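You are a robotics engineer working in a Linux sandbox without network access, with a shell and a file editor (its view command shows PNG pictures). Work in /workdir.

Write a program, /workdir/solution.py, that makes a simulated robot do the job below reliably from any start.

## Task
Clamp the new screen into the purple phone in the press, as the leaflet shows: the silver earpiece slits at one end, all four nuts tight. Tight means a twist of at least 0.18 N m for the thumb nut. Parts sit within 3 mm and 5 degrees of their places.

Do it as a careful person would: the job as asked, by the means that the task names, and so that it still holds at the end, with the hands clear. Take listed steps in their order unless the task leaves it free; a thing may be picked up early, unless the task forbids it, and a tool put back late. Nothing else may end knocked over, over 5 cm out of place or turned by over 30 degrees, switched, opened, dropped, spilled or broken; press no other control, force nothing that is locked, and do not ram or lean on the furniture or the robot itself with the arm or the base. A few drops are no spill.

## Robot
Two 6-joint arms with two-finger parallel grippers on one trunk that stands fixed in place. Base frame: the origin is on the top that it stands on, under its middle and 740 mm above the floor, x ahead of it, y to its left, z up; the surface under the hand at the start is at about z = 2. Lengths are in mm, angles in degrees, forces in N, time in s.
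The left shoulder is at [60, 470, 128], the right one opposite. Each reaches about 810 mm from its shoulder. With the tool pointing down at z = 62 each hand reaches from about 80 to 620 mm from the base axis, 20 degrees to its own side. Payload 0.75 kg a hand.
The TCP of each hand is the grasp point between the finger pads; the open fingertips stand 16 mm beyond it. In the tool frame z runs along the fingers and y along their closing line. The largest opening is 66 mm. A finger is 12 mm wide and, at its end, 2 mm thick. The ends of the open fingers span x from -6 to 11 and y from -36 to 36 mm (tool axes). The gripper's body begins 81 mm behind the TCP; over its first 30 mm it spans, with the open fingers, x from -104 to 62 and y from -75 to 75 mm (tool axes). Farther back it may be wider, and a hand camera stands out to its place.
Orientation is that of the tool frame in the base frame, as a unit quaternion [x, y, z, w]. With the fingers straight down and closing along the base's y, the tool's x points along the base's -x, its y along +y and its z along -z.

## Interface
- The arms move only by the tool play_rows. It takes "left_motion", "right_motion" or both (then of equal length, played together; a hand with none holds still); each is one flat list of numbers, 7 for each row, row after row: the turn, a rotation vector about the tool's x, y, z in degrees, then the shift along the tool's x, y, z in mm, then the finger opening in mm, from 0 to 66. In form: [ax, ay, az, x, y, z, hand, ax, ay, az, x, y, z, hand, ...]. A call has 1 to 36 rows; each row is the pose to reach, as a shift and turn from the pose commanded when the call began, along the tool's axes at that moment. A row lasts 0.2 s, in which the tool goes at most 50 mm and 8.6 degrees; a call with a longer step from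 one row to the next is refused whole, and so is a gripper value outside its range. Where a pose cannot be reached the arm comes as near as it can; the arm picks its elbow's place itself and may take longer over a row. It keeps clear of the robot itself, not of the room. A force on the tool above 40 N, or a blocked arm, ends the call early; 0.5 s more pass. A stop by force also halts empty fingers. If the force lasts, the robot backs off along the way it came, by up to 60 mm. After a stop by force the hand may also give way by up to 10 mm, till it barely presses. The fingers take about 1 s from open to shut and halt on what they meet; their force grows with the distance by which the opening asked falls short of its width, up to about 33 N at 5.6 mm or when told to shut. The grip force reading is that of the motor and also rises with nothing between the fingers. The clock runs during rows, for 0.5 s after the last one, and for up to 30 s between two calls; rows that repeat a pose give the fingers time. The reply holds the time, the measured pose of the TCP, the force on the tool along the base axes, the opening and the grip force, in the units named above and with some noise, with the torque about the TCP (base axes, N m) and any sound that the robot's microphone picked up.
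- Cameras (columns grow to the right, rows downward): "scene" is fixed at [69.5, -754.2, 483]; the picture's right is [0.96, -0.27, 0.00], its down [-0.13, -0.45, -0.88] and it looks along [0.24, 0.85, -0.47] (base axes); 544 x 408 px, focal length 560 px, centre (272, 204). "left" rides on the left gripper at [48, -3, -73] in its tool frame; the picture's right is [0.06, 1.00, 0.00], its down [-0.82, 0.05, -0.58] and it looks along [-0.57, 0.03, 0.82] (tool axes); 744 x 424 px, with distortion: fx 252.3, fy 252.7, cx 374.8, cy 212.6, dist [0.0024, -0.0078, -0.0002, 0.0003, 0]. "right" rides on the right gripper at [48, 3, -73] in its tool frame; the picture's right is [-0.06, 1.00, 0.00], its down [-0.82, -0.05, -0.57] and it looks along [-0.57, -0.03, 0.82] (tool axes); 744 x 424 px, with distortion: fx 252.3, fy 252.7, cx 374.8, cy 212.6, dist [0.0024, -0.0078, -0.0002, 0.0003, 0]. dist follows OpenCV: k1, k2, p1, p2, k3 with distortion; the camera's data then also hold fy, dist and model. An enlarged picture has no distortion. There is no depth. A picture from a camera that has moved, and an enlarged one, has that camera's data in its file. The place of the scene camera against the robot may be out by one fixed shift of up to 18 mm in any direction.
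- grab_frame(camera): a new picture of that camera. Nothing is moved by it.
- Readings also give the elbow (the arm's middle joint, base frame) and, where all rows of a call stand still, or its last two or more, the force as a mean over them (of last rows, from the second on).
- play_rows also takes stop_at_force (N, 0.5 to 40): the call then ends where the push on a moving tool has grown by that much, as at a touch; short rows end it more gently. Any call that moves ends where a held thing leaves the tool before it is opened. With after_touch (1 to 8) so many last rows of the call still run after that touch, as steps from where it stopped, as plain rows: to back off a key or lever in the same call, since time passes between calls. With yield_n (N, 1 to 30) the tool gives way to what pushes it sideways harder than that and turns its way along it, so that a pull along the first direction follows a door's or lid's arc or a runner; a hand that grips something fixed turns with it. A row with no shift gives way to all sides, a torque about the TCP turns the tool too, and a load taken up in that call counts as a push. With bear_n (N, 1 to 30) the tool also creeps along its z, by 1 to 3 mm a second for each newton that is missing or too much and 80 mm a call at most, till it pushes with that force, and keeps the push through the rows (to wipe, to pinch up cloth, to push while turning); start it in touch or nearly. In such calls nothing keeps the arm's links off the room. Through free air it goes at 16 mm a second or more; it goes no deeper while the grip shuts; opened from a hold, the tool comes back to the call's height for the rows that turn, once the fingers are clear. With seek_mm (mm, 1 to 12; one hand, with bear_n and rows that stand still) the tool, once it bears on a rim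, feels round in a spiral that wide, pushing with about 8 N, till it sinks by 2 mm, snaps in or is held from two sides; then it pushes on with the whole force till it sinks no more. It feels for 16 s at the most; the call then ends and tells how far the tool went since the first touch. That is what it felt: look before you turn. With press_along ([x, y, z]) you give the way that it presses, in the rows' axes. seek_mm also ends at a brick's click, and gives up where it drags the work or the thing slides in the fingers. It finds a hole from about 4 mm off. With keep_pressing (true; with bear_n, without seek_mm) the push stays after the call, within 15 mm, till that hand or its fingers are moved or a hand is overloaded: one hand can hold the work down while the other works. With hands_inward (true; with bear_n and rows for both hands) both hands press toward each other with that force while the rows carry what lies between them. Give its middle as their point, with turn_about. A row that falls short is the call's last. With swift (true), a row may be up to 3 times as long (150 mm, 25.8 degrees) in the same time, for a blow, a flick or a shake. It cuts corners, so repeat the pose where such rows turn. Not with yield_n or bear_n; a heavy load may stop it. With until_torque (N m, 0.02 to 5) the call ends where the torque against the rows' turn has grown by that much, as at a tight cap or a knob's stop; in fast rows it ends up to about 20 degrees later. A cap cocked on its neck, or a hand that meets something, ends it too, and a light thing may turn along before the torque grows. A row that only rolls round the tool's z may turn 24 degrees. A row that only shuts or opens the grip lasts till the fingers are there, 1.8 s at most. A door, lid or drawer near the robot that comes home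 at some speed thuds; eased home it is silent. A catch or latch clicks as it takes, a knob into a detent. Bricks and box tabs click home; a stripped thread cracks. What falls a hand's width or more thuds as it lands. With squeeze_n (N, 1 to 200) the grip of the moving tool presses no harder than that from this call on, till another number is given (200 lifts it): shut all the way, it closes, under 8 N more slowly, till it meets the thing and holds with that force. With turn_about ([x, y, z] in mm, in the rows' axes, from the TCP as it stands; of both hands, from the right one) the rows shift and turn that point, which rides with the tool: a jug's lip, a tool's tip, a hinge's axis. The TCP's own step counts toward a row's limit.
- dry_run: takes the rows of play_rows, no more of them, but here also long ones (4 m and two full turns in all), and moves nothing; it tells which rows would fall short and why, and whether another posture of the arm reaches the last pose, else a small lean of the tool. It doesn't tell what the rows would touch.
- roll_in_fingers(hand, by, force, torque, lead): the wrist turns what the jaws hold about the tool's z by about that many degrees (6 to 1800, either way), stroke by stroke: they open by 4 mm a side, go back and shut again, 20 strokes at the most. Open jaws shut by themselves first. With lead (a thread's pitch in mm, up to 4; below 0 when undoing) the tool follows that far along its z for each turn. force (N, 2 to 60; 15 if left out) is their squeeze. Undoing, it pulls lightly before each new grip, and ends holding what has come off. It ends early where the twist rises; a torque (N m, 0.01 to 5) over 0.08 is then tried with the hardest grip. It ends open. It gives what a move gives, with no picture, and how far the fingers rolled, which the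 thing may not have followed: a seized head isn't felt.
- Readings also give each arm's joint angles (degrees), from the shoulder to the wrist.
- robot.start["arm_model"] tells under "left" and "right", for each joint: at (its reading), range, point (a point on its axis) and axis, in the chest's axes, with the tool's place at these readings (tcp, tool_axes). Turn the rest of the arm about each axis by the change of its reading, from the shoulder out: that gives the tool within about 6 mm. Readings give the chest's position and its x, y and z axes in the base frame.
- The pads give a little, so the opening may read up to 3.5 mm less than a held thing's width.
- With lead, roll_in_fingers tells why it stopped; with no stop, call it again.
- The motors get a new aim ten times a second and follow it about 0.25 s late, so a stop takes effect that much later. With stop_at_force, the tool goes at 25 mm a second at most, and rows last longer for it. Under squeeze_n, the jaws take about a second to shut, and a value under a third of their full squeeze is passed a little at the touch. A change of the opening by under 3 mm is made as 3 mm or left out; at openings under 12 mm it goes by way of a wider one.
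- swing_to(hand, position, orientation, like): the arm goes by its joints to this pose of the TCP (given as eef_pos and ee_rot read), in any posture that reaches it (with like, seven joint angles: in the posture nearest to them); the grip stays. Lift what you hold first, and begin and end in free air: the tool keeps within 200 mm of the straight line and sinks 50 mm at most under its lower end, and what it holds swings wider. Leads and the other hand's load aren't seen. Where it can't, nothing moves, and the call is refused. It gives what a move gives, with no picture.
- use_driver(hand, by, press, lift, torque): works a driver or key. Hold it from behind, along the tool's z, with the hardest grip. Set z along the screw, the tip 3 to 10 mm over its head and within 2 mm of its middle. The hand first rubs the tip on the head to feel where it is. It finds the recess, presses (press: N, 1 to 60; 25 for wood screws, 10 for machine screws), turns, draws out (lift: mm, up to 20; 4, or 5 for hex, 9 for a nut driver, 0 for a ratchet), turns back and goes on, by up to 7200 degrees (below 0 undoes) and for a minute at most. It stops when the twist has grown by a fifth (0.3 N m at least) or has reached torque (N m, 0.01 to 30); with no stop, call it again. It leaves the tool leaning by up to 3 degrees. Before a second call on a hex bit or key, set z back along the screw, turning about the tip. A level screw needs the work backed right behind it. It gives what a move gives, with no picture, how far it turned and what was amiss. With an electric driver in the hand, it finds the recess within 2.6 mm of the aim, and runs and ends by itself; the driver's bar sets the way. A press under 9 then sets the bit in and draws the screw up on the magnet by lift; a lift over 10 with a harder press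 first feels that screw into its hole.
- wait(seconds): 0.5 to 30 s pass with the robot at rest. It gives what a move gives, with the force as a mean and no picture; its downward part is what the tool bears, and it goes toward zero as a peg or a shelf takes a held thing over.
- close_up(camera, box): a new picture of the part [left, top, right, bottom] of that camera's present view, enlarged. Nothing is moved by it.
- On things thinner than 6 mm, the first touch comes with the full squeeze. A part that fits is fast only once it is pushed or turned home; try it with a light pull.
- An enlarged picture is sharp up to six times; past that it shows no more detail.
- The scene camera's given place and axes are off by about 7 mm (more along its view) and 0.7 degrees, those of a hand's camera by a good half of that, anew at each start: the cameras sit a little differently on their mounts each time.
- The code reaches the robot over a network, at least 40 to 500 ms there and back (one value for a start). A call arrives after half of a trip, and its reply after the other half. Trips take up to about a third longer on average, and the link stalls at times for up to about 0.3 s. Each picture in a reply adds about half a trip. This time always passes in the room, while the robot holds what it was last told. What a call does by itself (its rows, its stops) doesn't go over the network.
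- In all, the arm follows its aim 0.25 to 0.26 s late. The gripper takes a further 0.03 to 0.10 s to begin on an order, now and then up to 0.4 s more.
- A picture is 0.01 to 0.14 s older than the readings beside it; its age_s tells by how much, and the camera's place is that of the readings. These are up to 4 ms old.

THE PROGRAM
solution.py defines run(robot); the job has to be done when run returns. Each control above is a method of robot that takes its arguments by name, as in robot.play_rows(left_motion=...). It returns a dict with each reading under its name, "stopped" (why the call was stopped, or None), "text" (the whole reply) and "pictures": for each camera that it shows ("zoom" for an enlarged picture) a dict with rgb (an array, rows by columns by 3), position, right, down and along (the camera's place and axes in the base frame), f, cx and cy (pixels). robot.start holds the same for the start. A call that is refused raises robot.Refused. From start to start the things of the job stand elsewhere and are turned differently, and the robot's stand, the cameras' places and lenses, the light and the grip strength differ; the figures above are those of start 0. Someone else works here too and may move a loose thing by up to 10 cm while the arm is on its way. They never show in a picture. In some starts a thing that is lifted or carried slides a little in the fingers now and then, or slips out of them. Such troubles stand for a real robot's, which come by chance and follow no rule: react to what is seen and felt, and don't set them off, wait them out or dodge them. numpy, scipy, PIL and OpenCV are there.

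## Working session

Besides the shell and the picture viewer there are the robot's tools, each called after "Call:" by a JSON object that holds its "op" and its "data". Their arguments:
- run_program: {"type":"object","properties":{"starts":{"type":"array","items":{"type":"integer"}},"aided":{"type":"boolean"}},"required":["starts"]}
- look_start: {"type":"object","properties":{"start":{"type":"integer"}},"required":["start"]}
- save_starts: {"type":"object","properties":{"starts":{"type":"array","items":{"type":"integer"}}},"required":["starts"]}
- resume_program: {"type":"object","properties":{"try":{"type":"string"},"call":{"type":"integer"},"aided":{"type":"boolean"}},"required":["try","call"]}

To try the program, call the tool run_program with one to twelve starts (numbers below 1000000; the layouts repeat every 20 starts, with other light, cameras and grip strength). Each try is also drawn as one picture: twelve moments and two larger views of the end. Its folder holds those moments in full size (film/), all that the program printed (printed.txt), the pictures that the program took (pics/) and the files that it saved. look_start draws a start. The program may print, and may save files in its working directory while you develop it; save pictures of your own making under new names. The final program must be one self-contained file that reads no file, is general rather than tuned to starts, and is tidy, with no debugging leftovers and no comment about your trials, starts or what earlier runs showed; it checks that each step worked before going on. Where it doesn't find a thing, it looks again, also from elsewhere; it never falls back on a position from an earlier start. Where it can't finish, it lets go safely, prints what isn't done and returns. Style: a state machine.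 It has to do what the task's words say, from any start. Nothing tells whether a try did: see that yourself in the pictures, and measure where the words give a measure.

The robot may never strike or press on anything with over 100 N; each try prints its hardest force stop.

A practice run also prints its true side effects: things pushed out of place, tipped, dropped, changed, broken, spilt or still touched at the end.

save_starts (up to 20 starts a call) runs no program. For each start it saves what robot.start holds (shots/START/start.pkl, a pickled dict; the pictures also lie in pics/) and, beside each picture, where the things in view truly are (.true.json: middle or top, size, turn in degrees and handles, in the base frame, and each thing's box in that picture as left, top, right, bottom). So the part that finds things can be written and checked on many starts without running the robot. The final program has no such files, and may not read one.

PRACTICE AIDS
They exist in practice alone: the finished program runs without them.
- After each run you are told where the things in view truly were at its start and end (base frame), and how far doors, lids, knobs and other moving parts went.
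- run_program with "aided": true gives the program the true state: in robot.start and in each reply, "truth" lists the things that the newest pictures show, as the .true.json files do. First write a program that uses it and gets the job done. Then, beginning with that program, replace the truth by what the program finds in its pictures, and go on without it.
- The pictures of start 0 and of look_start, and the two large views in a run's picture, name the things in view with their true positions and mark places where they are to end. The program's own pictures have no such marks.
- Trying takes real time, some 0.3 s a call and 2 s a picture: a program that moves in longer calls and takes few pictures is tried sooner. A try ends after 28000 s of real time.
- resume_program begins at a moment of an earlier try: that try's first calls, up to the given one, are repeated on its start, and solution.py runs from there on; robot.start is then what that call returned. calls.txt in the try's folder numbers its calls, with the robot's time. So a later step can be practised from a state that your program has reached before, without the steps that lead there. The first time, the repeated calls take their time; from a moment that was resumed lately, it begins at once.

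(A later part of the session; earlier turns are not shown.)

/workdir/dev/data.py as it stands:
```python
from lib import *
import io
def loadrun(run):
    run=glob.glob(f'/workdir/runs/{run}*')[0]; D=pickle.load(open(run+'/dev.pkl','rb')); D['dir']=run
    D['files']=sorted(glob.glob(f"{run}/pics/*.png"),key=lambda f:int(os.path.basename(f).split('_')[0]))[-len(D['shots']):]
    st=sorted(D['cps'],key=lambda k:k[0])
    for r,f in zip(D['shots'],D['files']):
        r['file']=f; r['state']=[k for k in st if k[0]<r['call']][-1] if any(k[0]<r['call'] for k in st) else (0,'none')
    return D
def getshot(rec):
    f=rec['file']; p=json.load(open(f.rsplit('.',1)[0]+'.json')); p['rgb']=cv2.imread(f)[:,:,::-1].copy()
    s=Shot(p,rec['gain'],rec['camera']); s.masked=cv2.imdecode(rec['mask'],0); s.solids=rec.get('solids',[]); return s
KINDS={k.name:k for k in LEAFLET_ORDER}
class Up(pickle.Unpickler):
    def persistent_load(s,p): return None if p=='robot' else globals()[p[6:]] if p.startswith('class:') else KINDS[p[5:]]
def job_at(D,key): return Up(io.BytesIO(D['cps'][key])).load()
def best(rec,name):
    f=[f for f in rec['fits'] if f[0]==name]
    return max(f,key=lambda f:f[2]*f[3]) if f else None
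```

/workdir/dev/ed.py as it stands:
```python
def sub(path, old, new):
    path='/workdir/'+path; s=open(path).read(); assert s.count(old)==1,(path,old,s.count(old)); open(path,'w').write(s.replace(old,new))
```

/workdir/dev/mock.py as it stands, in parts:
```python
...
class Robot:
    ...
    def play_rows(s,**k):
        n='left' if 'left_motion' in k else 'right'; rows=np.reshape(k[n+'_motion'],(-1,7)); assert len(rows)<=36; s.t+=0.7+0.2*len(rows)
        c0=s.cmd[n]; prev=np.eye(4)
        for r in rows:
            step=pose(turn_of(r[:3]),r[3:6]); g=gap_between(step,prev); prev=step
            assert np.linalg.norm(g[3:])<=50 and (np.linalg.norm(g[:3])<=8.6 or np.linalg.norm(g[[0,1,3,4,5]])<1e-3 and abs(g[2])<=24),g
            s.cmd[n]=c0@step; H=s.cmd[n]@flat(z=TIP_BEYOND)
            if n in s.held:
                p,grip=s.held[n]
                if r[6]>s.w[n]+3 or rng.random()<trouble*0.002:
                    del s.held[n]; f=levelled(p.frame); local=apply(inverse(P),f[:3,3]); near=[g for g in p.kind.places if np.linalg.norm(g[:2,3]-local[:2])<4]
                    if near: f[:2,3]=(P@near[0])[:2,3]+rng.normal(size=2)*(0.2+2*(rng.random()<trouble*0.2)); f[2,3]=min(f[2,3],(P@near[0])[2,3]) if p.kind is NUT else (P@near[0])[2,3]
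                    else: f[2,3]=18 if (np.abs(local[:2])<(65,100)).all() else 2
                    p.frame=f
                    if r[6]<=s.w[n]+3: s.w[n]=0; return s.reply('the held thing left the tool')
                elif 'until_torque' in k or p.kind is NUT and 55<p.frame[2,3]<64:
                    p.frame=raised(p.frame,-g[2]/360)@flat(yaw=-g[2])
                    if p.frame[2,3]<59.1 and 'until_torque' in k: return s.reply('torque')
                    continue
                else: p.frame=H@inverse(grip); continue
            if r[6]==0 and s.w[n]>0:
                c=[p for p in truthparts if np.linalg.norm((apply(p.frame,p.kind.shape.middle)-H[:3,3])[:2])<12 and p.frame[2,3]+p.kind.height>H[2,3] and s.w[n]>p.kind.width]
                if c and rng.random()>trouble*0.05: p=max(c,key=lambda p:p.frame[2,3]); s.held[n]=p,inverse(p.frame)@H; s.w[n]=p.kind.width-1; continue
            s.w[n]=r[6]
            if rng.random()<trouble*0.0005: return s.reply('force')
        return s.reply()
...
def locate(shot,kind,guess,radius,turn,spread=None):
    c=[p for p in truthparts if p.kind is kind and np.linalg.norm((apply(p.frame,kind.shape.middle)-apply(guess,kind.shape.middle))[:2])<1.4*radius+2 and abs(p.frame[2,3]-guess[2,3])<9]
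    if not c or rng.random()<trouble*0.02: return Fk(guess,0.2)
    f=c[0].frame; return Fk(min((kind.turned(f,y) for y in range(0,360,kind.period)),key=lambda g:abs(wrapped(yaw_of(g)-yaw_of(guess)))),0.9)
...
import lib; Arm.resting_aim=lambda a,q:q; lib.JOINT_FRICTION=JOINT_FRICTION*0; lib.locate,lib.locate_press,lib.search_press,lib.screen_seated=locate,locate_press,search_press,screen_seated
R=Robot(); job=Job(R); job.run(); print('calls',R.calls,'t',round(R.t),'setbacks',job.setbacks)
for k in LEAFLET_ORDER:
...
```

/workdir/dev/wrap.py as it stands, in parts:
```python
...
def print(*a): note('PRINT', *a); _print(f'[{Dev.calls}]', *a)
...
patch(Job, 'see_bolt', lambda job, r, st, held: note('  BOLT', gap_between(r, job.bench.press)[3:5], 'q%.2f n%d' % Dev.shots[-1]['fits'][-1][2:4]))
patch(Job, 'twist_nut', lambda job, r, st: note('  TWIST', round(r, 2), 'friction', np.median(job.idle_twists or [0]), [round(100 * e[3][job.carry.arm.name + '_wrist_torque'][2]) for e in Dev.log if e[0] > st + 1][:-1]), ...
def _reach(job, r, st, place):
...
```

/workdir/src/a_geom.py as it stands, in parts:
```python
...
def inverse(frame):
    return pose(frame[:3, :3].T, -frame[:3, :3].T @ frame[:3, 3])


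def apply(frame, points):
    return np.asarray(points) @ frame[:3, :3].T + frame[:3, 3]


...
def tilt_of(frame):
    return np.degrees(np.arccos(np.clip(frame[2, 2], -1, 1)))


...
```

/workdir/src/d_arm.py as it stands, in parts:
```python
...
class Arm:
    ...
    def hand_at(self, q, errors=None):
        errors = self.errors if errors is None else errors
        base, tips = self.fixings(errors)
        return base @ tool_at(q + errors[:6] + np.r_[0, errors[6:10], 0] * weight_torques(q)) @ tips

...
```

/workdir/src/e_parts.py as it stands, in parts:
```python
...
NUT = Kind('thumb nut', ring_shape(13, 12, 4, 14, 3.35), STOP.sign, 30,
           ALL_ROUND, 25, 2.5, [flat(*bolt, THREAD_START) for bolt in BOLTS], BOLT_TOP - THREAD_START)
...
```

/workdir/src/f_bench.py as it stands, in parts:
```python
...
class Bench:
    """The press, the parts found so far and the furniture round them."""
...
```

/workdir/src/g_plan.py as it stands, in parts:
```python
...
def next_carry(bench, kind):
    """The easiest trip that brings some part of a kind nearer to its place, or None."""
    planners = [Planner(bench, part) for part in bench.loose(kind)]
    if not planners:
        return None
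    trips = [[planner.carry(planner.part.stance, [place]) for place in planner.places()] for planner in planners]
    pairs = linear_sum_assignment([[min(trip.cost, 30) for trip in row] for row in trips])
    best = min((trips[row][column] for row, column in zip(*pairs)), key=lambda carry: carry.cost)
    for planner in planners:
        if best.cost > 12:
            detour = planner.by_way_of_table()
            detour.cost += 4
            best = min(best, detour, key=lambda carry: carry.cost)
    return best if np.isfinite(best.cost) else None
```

```bash
cd /workdir/dev && python3 - <<'E'
from ed import sub
sub('dev/mock.py',"if p.kind is kind and np.linalg.norm((apply(p.frame,kind.shape.middle)-apply(guess","if p.kind.name==kind.name and np.linalg.norm((apply(p.frame,kind.shape.middle)-apply(guess")
sub('src/g_plan.py',"min(trip.cost, 30)","min(trip.cost, 100)")
sub('dev/mock.py',"R=Robot(); job","""_lw=Bench.low_way
def lw(b,c,way,ob,e):
    w=_lw(b,c,way,ob,e)
    if len(sys.argv)>4: print(c.part.kind.name,[int((c.arm.hand_at(q)@inverse(c.grip))[2,3]) for q in w],'tilt',round(max(tilt_of(c.arm.hand_at(q)@inverse(c.grip)) for q in w)))
    return w
Bench.low_way=lw
R=Robot(); job""")
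E
python3 mock.py 3 1 0 v | cut -c1-220 & python3 mock.py 7 2 1 | tail -12 | cut -c1-200; wait
```

```text
Setback in align: the thumb nut is not seen in the fingers
Setback in align: the thumb nut is not seen in the fingers
Setback in align: the thumb nut is not seen in the fingers
Setback in recover: the left arm was stopped: the held thing left the tool
The thumb nut is not where it should be.
Setback in align: the thumb nut is not seen in the fingers
Setback in align: the thumb nut is not seen in the fingers
Setback in align: the thumb nut is not seen in the fingers
Setback in align: the thumb nut is not seen in the fingers
Not done: 4 x thumb nut to place, 4 x thumb nut to tighten.
calls 441 t 1025 setbacks 40
thumb nut known [(array([300., 110.,   2.]), None), (array([189.,  29.,   2.]), None), (array([290., 124.,   2.]), None), (array([281.,  42.,   2.]), None)] true [array([290., 124.,   2.]), array([300
corner stop [45, 45, 45, 45, 45, 45, 45, 45, 45, 45, 57, 77, 77] tilt 0
corner stop [45, 45, 45, 45, 45, 45, 45, 57, 77, 77] tilt 0
corner stop [111, 91, 71, 51, 45, 45, 45, 45, 45, 57, 77, 77, 77, 77, 77, 77, 77, 77] tilt 0
corner stop [45, 45, 45, 45, 45, 45, 45, 45, 45, 45, 45, 45, 45, 57, 77, 77, 77, 77, 77, 77, 77, 77] tilt 3
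base pad [57, 77, 77, 77, 77, 77, 77, 77, 77] tilt 0
phone [45, 45, 46, 46, 47, 47, 47, 47, 48, 48, 48, 48, 48, 48, 48, 48, 60, 80, 80, 79, 79, 79, 78, 78, 78, 77] tilt 3
screen [45, 57, 77, 77, 77, 77, 77, 77, 77, 77] tilt 0
top pad [45, 45, 45, 45, 45, 45, 45, 45, 45, 45, 45, 45, 45, 45, 45, 45, 45, 45, 45, 60] tilt 0
top pad [60, 45, 45, 45, 45, 45, 45, 57, 77, 77, 77, 77, 77, 77, 77, 77] tilt 0
pressure plate [45, 47, 48, 49, 51, 52, 53, 54, 55, 67, 87, 87, 87, 86, 85, 84, 82, 81, 79, 81] tilt 7
spacer [25, 25, 26, 25, 27, 38, 58, 68, 77, 81, 81] tilt 0
spacer [36, 26, 25, 35, 48, 68, 77, 77, 81] tilt 0
spacer [27, 27, 39, 39, 39, 58, 58, 69, 77, 77, 77, 77, 81, 81, 81, 81, 81, 81, 81, 81] tilt 0
spacer [26, 26, 26, 26, 26, 26, 26, 26, 29, 49, 58, 68, 81, 81, 81, 81, 81] tilt 1
thumb nut [26, 26, 25, 26, 25, 37, 47, 58, 58, 68, 69, 77, 77, 77, 77, 81, 81, 81, 81, 81, 81, 81, 81, 81, 81, 81, 81] tilt 0
Setback in align: the thumb nut is not seen in the fingers
thumb nut [101, 81, 81] tilt 0
Setback in align: the thumb nut is not seen in the fingers
thumb nut [101, 81, 81] tilt 0
Setback in align: the thumb nut is not seen in the fingers
thumb nut [101, 81, 81] tilt 0
Setback in align: the thumb nut is not seen in the fingers
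thumb nut [101, 81, 81, 81, 81, 81, 81, 81, 81, 81, 81, 81, 77, 77, 77, 77, 69, 68, 58, 58, 47, 37, 26, 26, 26, 26, 26] tilt 0
The thumb nut is not where it should be.
thumb nut [58, 58, 73, 77, 77, 81, 81, 81] tilt 0
Setback in align: the thumb nut is not seen in the fingers
thumb nut [101, 81, 81] tilt 0
Setback in align: the thumb nut is not seen in the fingers
thumb nut [101, 81, 81] tilt 0
Setback in align: the thumb nut is not seen in the fingers
thumb nut [101, 81, 81] tilt 0
Setback in align: the thumb nut is not seen in the fingers
thumb nut [101, 81, 81, 77, 77, 73, 58, 58] tilt 0
thumb nut [58, 58, 58, 69, 73, 77, 77, 77, 77, 77, 77, 77, 81, 81, 81, 81, 81, 81, 81, 81, 81] tilt 0
Setback in align: the thumb nut is not seen in the fingers
thumb nut [101, 81, 81] tilt 0
Setback in align: the thumb nut is not seen in the fingers
thumb nut [101, 81, 81] tilt 0
Setback in align: the thumb nut is not seen in the fingers
thumb nut [101, 81, 81] tilt 0
Setback in align: the thumb nut is not seen in the fingers
thumb nut [101, 81, 81, 81, 81, 81, 81, 81, 81, 77, 77, 77, 77, 77, 77, 77, 73, 69, 58, 58, 58] tilt 0
thumb nut [58, 58, 77, 77, 81, 81, 81, 81, 81, 81] tilt 0
Setback in align: the thumb nut is not seen in the fingers
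thumb nut [101, 81, 81] tilt 0
Setback in align: the thumb nut is not seen in the fingers
thumb nut [101, 81, 81] tilt 0
Setback in align: the thumb nut is not seen in the fingers
thumb nut [101, 81, 81] tilt 0
Setback in align: the thumb nut is not seen in the fingers
thumb nut [101, 81, 81, 81, 81, 81, 77, 77, 58, 58] tilt 0
thumb nut [58, 58, 58, 58, 69, 77, 77, 77, 77, 77, 77, 77, 77, 81, 81, 81, 81, 81, 81, 81, 81, 81, 81, 81, 81] tilt 0
Setback in align: the thumb nut is not seen in the fingers
thumb nut [101, 81, 81] tilt 0
Setback in align: the thumb nut is not seen in the fingers
thumb nut [101, 81, 81] tilt 0
Setback in align: the thumb nut is not seen in the fingers
thumb nut [101, 81, 81] tilt 0
Setback in align: the thumb nut is not seen in the fingers
thumb nut [101, 81, 81, 81, 81, 81, 81, 81, 81, 81, 81, 81, 77, 77, 77, 77, 77, 77, 77, 77, 69, 58, 58, 58, 58] tilt 0
thumb nut [58, 58, 69, 77, 77, 77, 81, 81, 81, 81, 81, 81, 81, 81] tilt 0
Setback in align: the thumb nut is not seen in the fingers
thumb nut [101, 81, 81] tilt 0
Setback in align: the thumb nut is not seen in the fingers
thumb nut [101, 81, 81] tilt 0
Setback in align: the thumb nut is not seen in the fingers
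thumb nut [101, 81, 81] tilt 0
Setback in align: the thumb nut is not seen in the fingers
thumb nut [101, 81, 81, 81, 81, 81, 81, 81, 77, 77, 77, 69, 58, 58] tilt 0
thumb nut [58, 58, 69, 77, 73, 81, 81, 81] tilt 0
Setback in align: the thumb nut is not seen in the fingers
thumb nut [101, 81, 81] tilt 0
Setback in align: the thumb nut is not seen in the fingers
thumb nut [101, 81, 81] tilt 0
Setback in align: the thumb nut is not seen in the fingers
thumb nut [101, 81, 81] tilt 0
Setback in align: the thumb nut is not seen in the fingers
thumb nut [101, 81, 81, 73, 77, 69, 58, 58] tilt 0
thumb nut [58, 58, 77, 77, 81, 81, 81, 81, 81, 81] tilt 0
Setback in align: the thumb nut is not seen in the fingers
thumb nut [101, 81, 81] tilt 0
Setback in align: the thumb nut is not seen in the fingers
thumb nut [101, 81, 81] tilt 0
Setback in align: the thumb nut is not seen in the fingers
thumb nut [101, 81, 81] tilt 0
Setback in align: the thumb nut is not seen in the fingers
thumb nut [101, 81, 81, 81, 81, 81, 77, 77, 58, 58] tilt 0
thumb nut [58, 58, 58, 58, 69, 77, 77, 77, 77, 77, 77, 77, 77, 77, 77, 81, 81, 81, 81, 81, 81, 81, 81, 81, 81, 81, 81, 81, 81, 81] tilt 0
Setback in align: the thumb nut is not seen in the fingers
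thumb nut [101, 81, 81] tilt 0
Setback in align: the thumb nut is not seen in the fingers
thumb nut [101, 81, 81] tilt 0
Setback in align: the thumb nut is not seen in the fingers
thumb nut [101, 81, 81] tilt 0
Setback in align: the thumb nut is not seen in the fingers
thumb nut [101, 81, 81, 81, 81, 81, 81, 81, 81, 81, 81, 81, 81, 81, 81, 77, 77, 77, 77, 77, 77, 77, 77, 77, 77, 69, 58, 58, 58, 58] tilt 0
thumb nut [58, 58, 58, 58, 58, 58, 58, 69, 69, 77, 77, 77, 77, 77, 77, 77, 77, 77, 77, 77, 77, 77, 81, 81, 81, 81, 81, 81, 81, 81, 81, 81, 81, 81, 81, 81, 81, 81, 81, 81, 81, 81, 81, 81] tilt 0
Setback in align: the thumb nut is not seen in the fingers
thumb nut [101, 81, 81] tilt 0
Setback in align: the thumb nut is not seen in the fingers
thumb nut [101, 81, 81] tilt 0
Setback in align: the thumb nut is not seen in the fingers
thumb nut [101, 81, 81, 81, 81, 81, 81, 81, 81, 81, 81, 81, 81, 81, 81, 81, 81, 81, 81, 81, 81, 81, 77, 77, 77, 77, 77, 77, 77, 77, 77, 77, 77, 77, 77, 69, 69, 58, 58, 58, 58, 58, 58, 58] tilt 0
Not done: 4 x thumb nut to place, 4 x thumb nut to tighten.
calls 447 t 967 setbacks 40
thumb nut known [(array([461.,  86.,   2.]), None), (array([324., -42.,   2.]), None), (array([454., -17.,   2.]), None), (array([167.,  39.,   2.]), None)] true [array([461.,  86.,   2.]), array([324., -42.,   2.]), arr
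```

```bash
cd /workdir/dev && python3 - <<'E'
from ed import sub
sub('dev/mock.py',"p.kind is NUT and 55<p.frame[2,3]<64:","p.kind is NUT and 55<p.frame[2,3]<64 and np.abs(r[[0,1,3,4]]).max()==0:")
E
python3 mock.py 3 1 0 | tail -5 | cut -c1-220 & python3 mock.py 7 2 1 | tail -12 | cut -c1-200; wait
```

```text
Done: the screen is clamped and all four nuts are tight.
calls 517 t 1064 setbacks 0
The corner stop is not where it should be.
The screen does not sit well.
Setback in grasp: the fingers did not close on the screen
The spacer does not sit well.
The spacer does not sit well.
The thumb nut does not sit well.
The thumb nut does not sit well.
Setback in run_down: the left arm was stopped: force
The thumb nut is not where it should be.
Not done: 1 x thumb nut to place, 4 x thumb nut to tighten.
calls 377 t 866 setbacks 9
thumb nut known [(array([ 46., -33.,  47.]), 3), (array([46., 32., 42.]), 0), (array([-46., -32.,  43.]), 2), (array([149., 160.,  18.]), None)] true [array([246.,  97.,  63.]), array([246., 162.,  60
```

```bash
cd /workdir && python3 build.py
```

```text
1806 lines
```

Call:
{"op": "run_program", "data": {"starts": [32,33,34,36,37,38]}}

```text
start 32: the program ran to its end; ended at 1910 s after 1244 calls; force stops 0; side effects: none; picture: runs/029_start32/film.png
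truly, at the start (base frame, mm): corner stop middle [123.0, 315.0, 8.0], turned 109.0 degrees; corner stop middle [130.0, 179.0, 8.0], turned 83.0 degrees; corner stop middle [379.0, 231.0, 8.0], turned -35.0 degrees; corner stop middle [181.0, 242.0, 8.0], turned 168.0 degrees; base pad middle [322.0, 107.0, 12.0], turned -91.0 degrees; glued phone body middle [305.0, 252.0, 6.0], turned -90.0 degrees; new screen middle [320.0, -42.0, 10.0], turned -90.0 degrees; top pad middle [239.0, -188.0, 6.0], turned -99.0 degrees; pressure plate middle [122.0, -229.0, 20.0], turned 4.0 degrees; nylon spacer middle [431.0, 308.0, 6.0], turned 88.0 degrees; nylon spacer middle [198.0, 168.0, 7.0], turned -73.0 degrees; nylon spacer middle [178.0, 303.0, 7.0], turned -153.0 degrees; nylon spacer middle [381.0, 139.0, 7.0], turned 2.0 degrees; thumb nut middle [400.0, 6.0, 9.0], turned -100.0 degrees; thumb nut middle [379.0, -60.0, 9.0], turned -98.0 degrees; thumb nut middle [393.0, -125.0, 9.0], turned -104.0 degrees
truly, at the end (base frame, mm): corner stop middle [168.0, -34.0, 24.0], turned -177.0 degrees; corner stop middle [168.0, 95.0, 24.0], turned 90.0 degrees; corner stop middle [232.0, 95.0, 24.0], turned 1.0 degrees; corner stop middle [232.0, -34.0, 24.0], turned -93.0 degrees; base pad middle [200.0, 31.0, 20.0], turned -90.0 degrees; glued phone body middle [200.0, 30.0, 27.0], turned -89.0 degrees; new screen middle [199.0, 30.0, 30.0], turned -89.0 degrees; top pad middle [201.0, 29.0, 35.0], turned -90.0 degrees; pressure plate middle [199.0, 29.0, 57.0], turned 90.0 degrees; nylon spacer middle [246.0, 62.0, 54.0], turned -96.0 degrees; nylon spacer middle [154.0, 62.0, 54.0], turned -59.0 degrees; nylon spacer middle [154.0, -2.0, 54.0], turned -81.0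 degrees; nylon spacer middle [246.0, -2.0, 54.0], turned -117.0 degrees; thumb nut middle [246.0, 62.0, 66.0], turned -59.0 degrees; thumb nut middle [154.0, -2.0, 66.0], turned 119.0 degrees; thumb nut middle [246.0, -2.0, 66.0], turned -178.0 degrees
ring: the left arm was stopped: stopped in row 7 (left hand): the held thing left the tool; the commanded pose is now the measured one
[227] The phone is not where it should be.
[243] Setback in align: the left arm was stopped: stopped in row 5 (left hand): the held thing left the tool; the commanded pose is now the measured one
[247] The phone is not where it should be.
[293] Setback in align: the right arm was stopped: stopped in row 4 (right hand): the held thing left the tool; the commanded pose is now the measured one
[297] The screen is not where it should be.
[308] The screen does not sit well.
[319] Setback in grasp: the left arm was stopped: stopped in row 1 (left hand): the held thing left the tool; the commanded pose is now the measured one
[330] The screen does not sit well.
[342] Setback in grasp: the right arm was stopped: stopped in row 3 (right hand): the held thing left the tool; the commanded pose is now the measured one
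[346] The screen is not where it should be.
[357] The screen does not sit well.
[365] Setback in grasp: the fingers did not close on the screen
[375] The screen does not sit well.
[387] Setback in align: the screen is not seen in the fingers
[390] The screen is not where it should be.
[396] The screen is not where it should be.
[406] The screen does not sit well.
[415] Setback in grasp: the fingers did not close on the screen
[425] The screen does not sit well.
[435] Setback in grasp: the fingers did not close on the screen
[444] The screen does not sit well.
[451] Setback in grasp: the right arm was stopped: stopped in row 1 (right hand): the held thing left the tool; the commanded pose is now the measured one
[462] The screen does not sit well.
[470] Setback in grasp: the fingers did not close on the screen
[479] The screen does not sit well.
[488] Setback in grasp: the left arm was stopped: stopped in row 3 (left hand): the held thing left the tool; the commanded pose is now the measured one
[492] The screen is not where it should be.
[503] The screen does not sit well.
[510] Setback in grasp: the fingers did not close on the screen
[519] The screen does not sit well.
[528] Setback in grasp: the fingers did not close on the screen
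[538] The screen does not sit well.
[546] Setback in grasp: the right arm was stopped: stopped in row 1 (right hand): the held thing left the tool; the commanded pose is now the measured one
[1244] Done: the screen is clamped and all four nuts are tight.
calls 1244 sim 1910 real 3690 cpu 114

start 33: the program ran to its end; ended at 1521 s after 959 calls; force stops 0; side effects: none; picture: runs/029_start33/film.png
truly, at the start (base frame, mm): corner stop middle [116.0, 246.0, 8.0], turned 136.0 degrees; corner stop middle [176.0, 169.0, 8.0], turned -76.0 degrees; corner stop middle [106.0, 183.0, 7.0], turned 129.0 degrees; corner stop middle [208.0, 231.0, 8.0], turned 151.0 degrees; base pad middle [320.0, 106.0, 12.0], turned -81.0 degrees; glued phone body middle [335.0, 236.0, 6.0], turned -5.0 degrees; new screen middle [320.0, -42.0, 10.0], turned -90.0 degrees; top pad middle [283.0, -227.0, 6.0], turned -101.0 degrees; pressure plate middle [121.0, -244.0, 20.0], turned 2.0 degrees; nylon spacer middle [397.0, 153.0, 7.0], turned -129.0 degrees; nylon spacer middle [311.0, 350.0, 5.0], turned 176.0 degrees; nylon spacer middle [244.0, 279.0, 7.0], turned -82.0 degrees; nylon spacer middle [387.0, 109.0, 7.0], turned -77.0 degrees; thumb nut middle [395.0, -12.0, 9.0], turned 81.0 degrees; thumb nut middle [407.0, -97.0, 9.0], turned 178.0 degrees; thumb nut middle [395.0, -166.0, 9.0], turned -134.0 degrees
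truly, at the end (base frame, mm): corner stop middle [168.0, -34.0, 24.0], turned -180.0 degrees; corner stop middle [232.0, -34.0, 24.0], turned -89.0 degrees; corner stop middle [169.0, 94.0, 24.0], turned 90.0 degrees; base pad middle [200.0, 30.0, 20.0], turned 90.0 degrees; glued phone body middle [201.0, 30.0, 27.0], turned -90.0 degrees; new screen middle [200.0, 31.0, 30.0], turned -90.0 degrees; top pad middle [202.0, 30.0, 35.0], turned -90.0 degrees; pressure plate middle [201.0, 29.0, 57.0], turned 90.0 degrees; nylon spacer middle [246.0, -3.0, 54.0], turned 139.0 degrees; nylon spacer middle [248.0, 61.0, 55.0], turned -173.0 degrees; nylon spacer middle [155.0, 62.0, 54.0], turned -42.0 degrees; thumb nut middle [246.0, -2.0, 66.0], turned 8.0 degrees; thumb nut middle [246.0, 62.0, 67.0], turned -128.0 degrees; thumb nut middle [154.0, 62.0, 66.0], turned 18.0 degrees; thumb nut middle [154.0, -2.0, 66.0], turned 16.0 degrees; dust brush middle [350.0, -418.0, 7.0], turned 0.0 degrees
[318] Setback in insert: the pressure plate does not go in
[959] Done: the screen is clamped and all four nuts are tight.
calls 959 sim 1520 real 3286 cpu 37

start 34: the program ran to its end; ended at 329 s after 198 calls; force stops 0; side effects: none; picture: runs/029_start34/film.png
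truly, at the start (base frame, mm): corner stop middle [285.0, 324.0, 8.0], turned -121.0 degrees; corner stop middle [174.0, 365.0, 8.0], turned 67.0 degrees; corner stop middle [184.0, 286.0, 8.0], turned 6.0 degrees; corner stop middle [237.0, 364.0, 8.0], turned -87.0 degrees; base pad middle [370.0, 202.0, 12.0], turned -90.0 degrees; glued phone body middle [356.0, 364.0, 6.0], turned -86.0 degrees; new screen middle [370.0, 58.0, 10.0], turned -90.0 degrees; top pad middle [424.0, -173.0, 6.0], turned -129.0 degrees; pressure plate middle [230.0, -144.0, 20.0], turned -1.0 degrees; nylon spacer middle [446.0, 273.0, 7.0], turned 78.0 degrees; nylon spacer middle [285.0, 394.0, 7.0], turned -109.0 degrees; nylon spacer middle [455.0, 185.0, 7.0], turned -135.0 degrees; nylon spacer middle [427.0, 349.0, 7.0], turned 61.0 degrees; thumb nut middle [449.0, 111.0, 9.0], turned -74.0 degrees; thumb nut middle [441.0, 58.0, 9.0], turned -96.0 degrees; thumb nut middle [457.0, 6.0, 9.0], turned -155.0 degrees
truly, at the end (base frame, mm): corner stop middle [219.0, 65.0, 24.0], turned -179.0 degrees; corner stop middle [281.0, 65.0, 24.0], turned -90.0 degrees; corner stop middle [281.0, 194.0, 24.0], turned 0.0 degrees; corner stop middle [219.0, 194.0, 24.0], turned 90.0 degrees; base pad middle [349.0, 180.0, 11.0], turned -88.0 degrees; glued phone body middle [356.0, 364.0, 6.0], turned -86.0 degrees; new screen middle [371.0, 54.0, 10.0], turned -88.0 degrees; top pad middle [424.0, -173.0, 6.0], turned -129.0 degrees; pressure plate middle [230.0, -144.0, 20.0], turned -1.0 degrees; nylon spacer middle [446.0, 273.0, 7.0], turned 78.0 degrees; nylon spacer middle [285.0, 394.0, 7.0], turned -109.0 degrees; nylon spacer middle [455.0, 185.0, 7.0], turned -135.0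 degrees; nylon spacer middle [427.0, 349.0, 7.0], turned 61.0 degrees; thumb nut middle [449.0, 111.0, 9.0], turned -74.0 degrees; thumb nut middle [441.0, 58.0, 9.0], turned -96.0 degrees; thumb nut middle [457.0, 6.0, 9.0], turned -155.0 degrees
[77] The corner stop is not where it should be.
[190] Setback in bring: the left arm was stopped: stopped in row 6 (left hand): the held thing left the tool; the commanded pose is now the measured one
[194] The base pad is not where it should be.
[198] Not done: 1 x base pad to place, 1 x phone to place, 1 x screen to place, 1 x top pad to place, 1 x pressure plate to place, 4 x spacer to place, 4 x thumb nut to place, 4 x thumb nut to tighten.
calls 198 sim 329 real 437 cpu 20

start 36: the program ran to its end; ended at 1658 s after 971 calls; force stops 0; side effects: none; picture: runs/029_start36/film.png
truly, at the start (base frame, mm): corner stop middle [454.0, 323.0, 8.0], turned 110.0 degrees; corner stop middle [279.0, 294.0, 8.0], turned -171.0 degrees; corner stop middle [234.0, 216.0, 8.0], turned 15.0 degrees; corner stop middle [514.0, 308.0, 8.0], turned 88.0 degrees; base pad middle [425.0, 113.0, 12.0], turned -90.0 degrees; glued phone body middle [440.0, 248.0, 6.0], turned 0.0 degrees; new screen middle [415.0, -37.0, 10.0], turned -89.0 degrees; top pad middle [403.0, -259.0, 6.0], turned -169.0 degrees; pressure plate middle [233.0, -187.0, 20.0], turned -37.0 degrees; nylon spacer middle [208.0, 265.0, 6.0], turned 100.0 degrees; nylon spacer middle [306.0, 206.0, 7.0], turned -142.0 degrees; nylon spacer middle [333.0, 307.0, 7.0], turned 92.0 degrees; nylon spacer middle [510.0, 135.0, 7.0], turned -65.0 degrees; thumb nut middle [488.0, 49.0, 9.0], turned -108.0 degrees; thumb nut middle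 [486.0, -26.0, 9.0], turned -95.0 degrees; thumb nut middle [405.0, -150.0, 9.0], turned -89.0 degrees
truly, at the end (base frame, mm): corner stop middle [331.0, 94.0, 24.0], turned 0.0 degrees; corner stop middle [269.0, -34.0, 24.0], turned 180.0 degrees; corner stop middle [331.0, -34.0, 24.0], turned -90.0 degrees; corner stop middle [269.0, 94.0, 24.0], turned 90.0 degrees; base pad middle [300.0, 29.0, 20.0], turned -90.0 degrees; glued phone body middle [300.0, 30.0, 27.0], turned -90.0 degrees; new screen middle [301.0, 30.0, 30.0], turned -90.0 degrees; top pad middle [301.0, 30.0, 35.0], turned 90.0 degrees; pressure plate middle [300.0, 30.0, 57.0], turned -90.0 degrees; nylon spacer middle [347.0, 61.0, 54.0], turned -9.0 degrees; nylon spacer middle [254.0, 62.0, 54.0], turned -160.0 degrees; nylon spacer middle [345.0, -1.0, 54.0], turned -119.0 degrees; thumb nut middle [346.0, 62.0, 66.0], turned 146.0 degrees; thumb nut middle [254.0, 62.0, 66.0], turned -125.0 degrees; thumb nut middle [346.0, -2.0, 66.0], turned -62.0 degrees; thumb nut middle [254.0, -2.0, 66.0], turned -69.0 degrees
[971] Done: the screen is clamped and all four nuts are tight.
calls 971 sim 1658 real 3790 cpu 36

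start 37: the program ran to its end; ended at 1793 s after 960 calls; force stops 0; side effects: none; picture: runs/029_start37/film.png
truly, at the start (base frame, mm): corner stop middle [484.0, 215.0, 8.0], turned -2.0 degrees; corner stop middle [242.0, 369.0, 8.0], turned -23.0 degrees; corner stop middle [352.0, 400.0, 7.0], turned 165.0 degrees; corner stop middle [264.0, 222.0, 8.0], turned 148.0 degrees; base pad middle [418.0, 158.0, 12.0], turned -93.0 degrees; glued phone body middle [405.0, 302.0, 6.0], turned -90.0 degrees; new screen middle [420.0, 8.0, 10.0], turned -90.0 degrees; top pad middle [344.0, -140.0, 6.0], turned -88.0 degrees; pressure plate middle [213.0, -124.0, 20.0], turned 58.0 degrees; nylon spacer middle [535.0, 378.0, 5.0], turned -37.0 degrees; nylon spacer middle [290.0, 326.0, 7.0], turned 54.0 degrees; nylon spacer middle [493.0, 382.0, 7.0], turned -73.0 degrees; nylon spacer middle [291.0, 372.0, 7.0], turned -90.0 degrees; thumb nut middle [493.0, 115.0, 9.0], turned 127.0 degrees; thumb nut middle [485.0, 16.0, 9.0], turned -157.0 degrees; thumb nut middle [485.0, -45.0, 9.0], turned -82.0 degrees
truly, at the end (base frame, mm): corner stop middle [269.0, 16.0, 24.0], turned -180.0 degrees; corner stop middle [331.0, 144.0, 24.0], turned -1.0 degrees; corner stop middle [269.0, 144.0, 24.0], turned 90.0 degrees; corner stop middle [332.0, 16.0, 24.0], turned -90.0 degrees; base pad middle [301.0, 80.0, 20.0], turned -90.0 degrees; glued phone body middle [300.0, 81.0, 27.0], turned -90.0 degrees; new screen middle [300.0, 80.0, 30.0], turned -90.0 degrees; top pad middle [301.0, 80.0, 35.0], turned -90.0 degrees; pressure plate middle [301.0, 80.0, 57.0], turned 90.0 degrees; nylon spacer middle [253.0, 113.0, 54.0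], turned -129.0 degrees; nylon spacer middle [345.0, 49.0, 54.0], turned -83.0 degrees; nylon spacer middle [254.0, 48.0, 54.0], turned -16.0 degrees; nylon spacer middle [345.0, 113.0, 54.0], turned 171.0 degrees; thumb nut middle [346.0, 112.0, 66.0], turned 161.0 degrees; thumb nut middle [254.0, 112.0, 66.0], turned 166.0 degrees; thumb nut middle [346.0, 48.0, 66.0], turned -54.0 degrees
[100] The corner stop is not where it should be.
[960] Done: the screen is clamped and all four nuts are tight.
calls 960 sim 1793 real 3786 cpu 34

start 38: the program ran to its end; ended at 1439 s after 891 calls; force stops 0; side effects: none; picture: runs/029_start38/film.png
truly, at the start (base frame, mm): corner stop middle [178.0, 352.0, 8.0], turned -176.0 degrees; corner stop middle [157.0, 271.0, 7.0], turned 89.0 degrees; corner stop middle [287.0, 337.0, 8.0], turned 38.0 degrees; corner stop middle [268.0, 272.0, 8.0], turned 164.0 degrees; base pad middle [370.0, 202.0, 12.0], turned -90.0 degrees; glued phone body middle [406.0, 446.0, 6.0], turned -82.0 degrees; new screen middle [374.0, 54.0, 10.0], turned -91.0 degrees; top pad middle [461.0, -178.0, 6.0], turned -153.0 degrees; pressure plate middle [155.0, -67.0, 19.0], turned -72.0 degrees; nylon spacer middle [461.0, 343.0, 7.0], turned -5.0 degrees; nylon spacer middle [434.0, 268.0, 7.0], turned 122.0 degrees; nylon spacer middle [422.0, 307.0, 7.0], turned 6.0 degrees; nylon spacer middle [455.0, 176.0, 7.0], turned 6.0 degrees; thumb nut middle [435.0, 129.0, 9.0], turned 168.0 degrees; thumb nut middle [307.0, -34.0, 9.0], turned -59.0 degrees; thumb nut middle [457.0, 4.0, 9.0], turned -93.0 degrees
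truly, at the end (base frame, mm): corner stop middle [219.0, 66.0, 24.0], turned 179.0 degrees; corner stop middle [218.0, 195.0, 24.0], turned 90.0 degrees; corner stop middle [281.0, 195.0, 24.0], turned 0.0 degrees; corner stop middle [281.0, 65.0, 24.0], turned -88.0 degrees; base pad middle [250.0, 130.0, 20.0], turned -90.0 degrees; glued phone body middle [250.0, 129.0, 27.0], turned -90.0 degrees; new screen middle [250.0, 128.0, 30.0], turned -90.0 degrees; top pad middle [251.0, 129.0, 35.0], turned -90.0 degrees; pressure plate middle [250.0, 130.0, 57.0], turned -90.0 degrees; nylon spacer middle [296.0, 98.0, 54.0], turned -66.0 degrees; nylon spacer middle [296.0, 161.0, 54.0], turned 92.0 degrees; nylon spacer middle [204.0, 161.0, 54.0], turned 19.0 degrees; nylon spacer middle [204.0, 98.0, 54.0], turned 164.0 degrees; thumb nut middle [296.0, 162.0, 66.0], turned 123.0 degrees; thumb nut middle [204.0, 162.0, 66.0], turned -74.0 degrees; thumb nut middle [204.0, 98.0, 66.0], turned -111.0 degrees
[891] Done: the screen is clamped and all four nuts are tight.
calls 891 sim 1438 real 3174 cpu 37
```

```bash
cd /workdir; for s in 32 33 36 37 38; do echo "== $s"; grep -h "TWIST" runs/029_start$s/notes.txt | sed -E 's/^\[[0-9 ]*\] *TWIST //; s/friction//' | tail -12 | tr -d ',' | paste - - - - | cut -c1-230; grep -h "BOLT" runs/029_start$s/notes.txt | sed -E 's/^\[[0-9 ]*\] *BOLT //' | paste -s; grep -c wiggle runs/029_start$s/notes.txt; done; awk '/\[18[89] |\[19[0-9] /' runs/029_start34/notes.txt | cut -c1-200
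```

```text
== 32
0.21  0.1 [9 12 21 19 20 22 15 29 31 -6]	0.46  0.1 [17 -8 56 -5]	0.04  0.1 [6 7 3 5 6 12 8 14 5 -3]	0.1  0.1 [12 10 7 11 15 11 9 16 20 -8]
0.3  0.1 [24 2 32 40 -10]	0.52  0.1 [12 0 62 -8]	0.29  0.1 [16 8 11 6 14 26 23 11 39 -6]	0.36  0.1 [22 25 -3 34 46 -7]
0.33  0.1 [20 2 43 -7]	0.44  0.1 [14 1 54 -11]	0.41  0.1 [51]	0.29  0.1 [39]
[ 0.38 -0.06] q0.63 n24	[ 0.02 -0.09] q0.76 n28	[-0.17  0.13] q0.76 n28	[0. 0.] q0.50 n16	[0.07 0.11] q0.72 n26	[-0.09  0.27] q0.81 n30	[0. 0.] q0.34 n11	[0. 0.] q0.81 n17
1
== 33
0.05  0.12 [12 17 12 12 11 9 8 9 10 1]	0.21  0.12 [16 11 15 11 14 15 17 23 33 3]	0.13  0.12 [8 12 12 12 17 15 17 22 25 2]	0.26  0.12 [29 14 22 38 -10]
0.59  0.12 [18 1 71 -14]	0.29  0.12 [24 21 7 41 -12]	0.34  0.12 [30 13 34 46 -12]	0.39  0.12 [51]
0.43  0.12 [25 0 55 -9]	0.29  0.12 [16 -4 41 -10]	0.36  0.12 [22 4 48 -10]	0.38  0.12 [50]
[ 0.45 -0.02] q0.62 n23	[0.02 0.05] q0.76 n29	[0.02 0.24] q0.68 n25	[-0.28  0.03] q0.76 n28	[-0.05 -0.14] q0.89 n31	[ 0.33 -0.06] q0.75 n24	[-0.03  0.36] q0.81 n26	[-0.04 -0.24] q0.84 n27
3
== 36
0.15  0.08499999999999999 [19 20 17 17 14 23 -2]	0.12  0.08499999999999999 [11 13 12 10 9 7 9 11 20 -6]	0.3  0.08499999999999999 [13 10 21 23 25 14 0 30 38 -3]	0.26  0.08499999999999999 [16 25 13 1 34 -2]
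0.32  0.08499999999999999 [15 1 41 -5]	0.36  0.08499999999999999 [17 27 45 -2]	0.34  0.08499999999999999 [42]	0.26  0.08499999999999999 [35]
0.34  0.08499999999999999 [15 0 42 -9]	0.42  0.08499999999999999 [14 2 50 -3]	0.3  0.08499999999999999 [38 -7]	0.34  0.08499999999999999 [43]
[0.3  0.16] q0.68 n26	[-0.1   0.26] q0.76 n29	[0.09 0.29] q0.73 n27	[0.08 0.16] q0.78 n25	[-0.17  0.21] q0.82 n27	[ 0.5  -0.16] q0.68 n25	[ 0.02 -0.04] q0.88 n36	[0.21 0.2 ] q0.60 n24
2
== 37
0.11  0.08 [11 7 8 10 10 19 11 14 -1 -3]	0.07  0.08 [12 12 11 12 8 12 14 15 12 -5]	0.02  0.08 [5 8 4 8 5 3 10 8 7 -1]	0.07  0.08 [9 9 7 10 9 8 15 8 14 -1]
0.27  0.08 [24 16 6 33 35 -8]	0.25  0.08 [22 28 33 21 -7]	0.27  0.08 [7 15 10 6 22 30 35 -3]	0.27  0.08 [13 -4 26 35 -7]
0.32  0.08 [29 20 2 40 -10]	0.28  0.08 [13 1 33 36 -4]	0.25  0.08 [22 13 6 31 33 21 0]	0.23  0.08 [11 2 31 24 1]
[0. 0.] q0.49 n18	[-0.03 -0.06] q0.86 n32	[0.1  0.16] q0.64 n23	[-0.1  -0.02] q0.75 n27	[0.16 0.24] q0.85 n33	[ 0.03 -0.1 ] q0.75 n24	[0.46 0.02] q0.73 n30	[-1.05 -0.54] q0.85 n35
0
== 38
0.19  0.095 [10 12 17 18 19 23 22 20 29 -5]	0.34  0.095 [16 15 25 26 7 29 44 -5]	0.31  0.095 [40]	0.26  0.095 [8 11 8 10 11 8 17 24 35 -16]
0.32  0.095 [25 26 17 27 42 -10]	0.3  0.095 [39]	0.47  0.095 [32 56]	0.31  0.095 [27 6 19 40 -9]
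0.34  0.095 [15 3 44 -9]	0.32  0.095 [42]	0.31  0.095 [40]	0.34  0.095 [8 -3 44 -11]
[0. 0.] q0.53 n19	[0. 0.] q0.53 n19	[0.15 0.22] q0.81 n26	[0.16 0.08] q0.66 n21	[0.36 0.01] q0.71 n27	[ 0.03 -0.06] q0.81 n29	[-0.16 -0.01] q0.70 n26	[-0.1  -0.01] q0.80 n33
1
[188 311]   fingers (0,) {'squeeze_n': 14} w 58.3 grip 12.4
[189 312]   move l 4 to [376.9 195.1  29.1] dq [-0.  -1.9 -1.4  0.1  3.3 -0.2] miss [-0.08  0.08  0.14 -0.32  0.18 -1.35] F [-0.3, -0.8, -0.3] w 58.3
[189 312] STATE bring
[190 315] ODD play_rows {'stopped': 'stopped in row 6 (left hand): the held thing left the tool; the commanded pose is now the measured one', 'stopped in row 6 (left hand)': 'the held thing left the t
[190 315] PRINT Setback in bring: the left arm was stopped: stopped in row 6 (left hand): the held thing left the tool; the commanded pose is now the measured one
[190 315] STATE recover
[191 316]   fingers (0,) {} w 13.5 grip 0.1
[192 318]   fingers (71.0,) {} w 65.7 grip 0.0
[194 320]   move l 4 to [324.2 156.1 100.7] dq [ 0.  -1.3 -2.2  0.1  3.5 -0.2] miss [-0.19 -0.09 -0.15  0.62 -0.98  0.77] F [0.2, -1.4, -0.3] w 65.7
[194 320] STATE seek
[194 320] PRINT The base pad is not where it should be.
[195 324]   move l 11 to [299.  192.2 228.3] dq [ -1.   -8.9 -13.5   2.6  25.8 -43.3] miss [ 0.25  0.33 -0.26  1.41  1.5  -1.67] F [-3.0, 3.7, -2.9] w 14.2
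[197 324]   locate base pad q1.00 n113 [355.64 176.83   9.54] gap [  7.73  -7.9  -88.67  -0.99  -0.09   6.54] tilt 10.0
[197 324]   locate base pad q0.96 n109 [355.14 176.86  11.05] gap [-5.73 -7.13 91.12  1.5  -1.76 -1.95] tilt 8.2
[197 324]   locate base pad q0.92 n102 [354.08 176.91  14.24] gap [-1.7  -5.5  91.6   3.43 -3.4  -8.76] tilt 5.2
[197 324]   locate base pad q0.81 n87 [350.56 176.74  25.3 ] gap [  0.11   5.18 -87.87   2.89  -5.27  -7.7 ] tilt 4.7
[197 324]   locate base pad q0.81 n86 [346.49 175.93  38.81] gap [ -6.81   7.64 -88.4    1.82  -7.77  -4.19] tilt 9.2
[197 324]   locate base pad q0.80 n83 [343.83 175.66  47.55] gap [10.47  9.6  91.01  2.14 -9.73 -5.45] tilt 12.7
[197 324]   locate base pad q0.47 n46 [343.75 175.29  62.99] gap [  0.39   0.37 -88.75   5.05 -11.8   -0.01] tilt 0.5
[197 324]   locate base pad q0.45 n43 [341.73 175.01  73.08] gap [  0.39   0.67 -88.71   6.02 -13.78   0.08] tilt 0.7
[197 324] STATE choose
[197 324] STATE finish
[198 329]   move l 12 to [362.6 469.9 239. ] dq [ 49.1 -12.8  12.5   0.2  -0.1  -0.7] miss [ 0.21 -0.27  0.06  2.61 -0.06  1.04] F [1.0, -1.0, -0.4] w 14.2
[198 329] PRINT Not done: 1 x base pad to place, 1 x phone to place, 1 x screen to place, 1 x top pad to place, 1 x pressure plate to place, 4 x spacer to place, 4 x thumb nut to place, 4 x thumb nut 
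```

```bash
cd /workdir/dev && cat v.py vv.py | head -50; python3 v.py 029_start34 194 195 196 197 raw
```

```text
"""v.py RUN call call ... : sheet of the pictures with fits drawn"""
from lib import *
import io
run=glob.glob(f'/workdir/runs/{sys.argv[1]}*')[0]
D=pickle.load(open(run+'/dev.pkl','rb'))
def getshot(run,rec,D=None):
    D=D or globals()['D']
    fs=sorted(glob.glob(f"{run}/pics/*.png"),key=lambda f:int(os.path.basename(f).split('_')[0])); f=fs[[r['call'] for r in D['shots']].index(rec['call'])-len(D['shots'])]
    p=json.load(open(f.rsplit('.',1)[0]+'.json')); p['rgb']=cv2.imread(f)[:,:,::-1].copy()
    s=Shot(p,rec['gain'],rec['camera']); s.masked=cv2.imdecode(rec['mask'],0); s.solids=rec.get('solids',[]); return s
SH={k.name:k.shape for k in LEAFLET_ORDER}; SH['press']=PRESS
if __name__=='__main__':
    ims=[];lab=[]
    raw='raw' in sys.argv
    for c in [int(a) for a in sys.argv[2:] if a.isdigit()]:
        rec=next(r for r in D['shots'] if r['call']==c); s=getshot(run,rec)
        best={}
        for n,fr,q,cnt,*_ in rec['fits']:
            if n in SH and (n not in best or q*cnt>best[n][0]): best[n]=(q*cnt,fr,q)
        ims.append(np.clip(s.image,0,255).astype(np.uint8) if raw else drawn(s,[(SH[n],b[1]) for n,b in best.items()])); lab.append(f"{c} "+' '.join(f'{n} {b[2]:.2f}' for n,b in best.items()))
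    sheet(ims,'/workdir/tmp/a.png',min(2,len(ims)),lab)
"""vv.py RUN:call ... : sheet with best fits drawn"""
from data import *
SH={k.name:k.shape for k in LEAFLET_ORDER}; SH['press']=PRESS
ims=[];lab=[];C={}
for a in sys.argv[1:]:
    if ':' not in a: continue
    run,c=a.split(':'); D=C.setdefault(run,None) or loadrun(run); C[run]=D
    rec=next(r for r in D['shots'] if r['call']==int(c)); s=getshot(rec); B={n:best(rec,n) for n in {f[0] for f in rec['fits']} if n in SH}
    ims.append(np.clip(s.image,0,255).astype(np.uint8) if 'raw' in sys.argv else drawn(s,[(SH[n],b[1]) for n,b in B.items()])); lab.append(a[-9:]+' '+' '.join(f'{n} {b[2]:.2f}' for n,b in B.items()))
sheet(ims,'/workdir/tmp/a.png',min(2,len(ims)),lab)Traceback (most recent call last):
  File "/workdir/dev/v.py", line 16, in <module>
    rec=next(r for r in D['shots'] if r['call']==c); s=getshot(run,rec)
StopIteration
```

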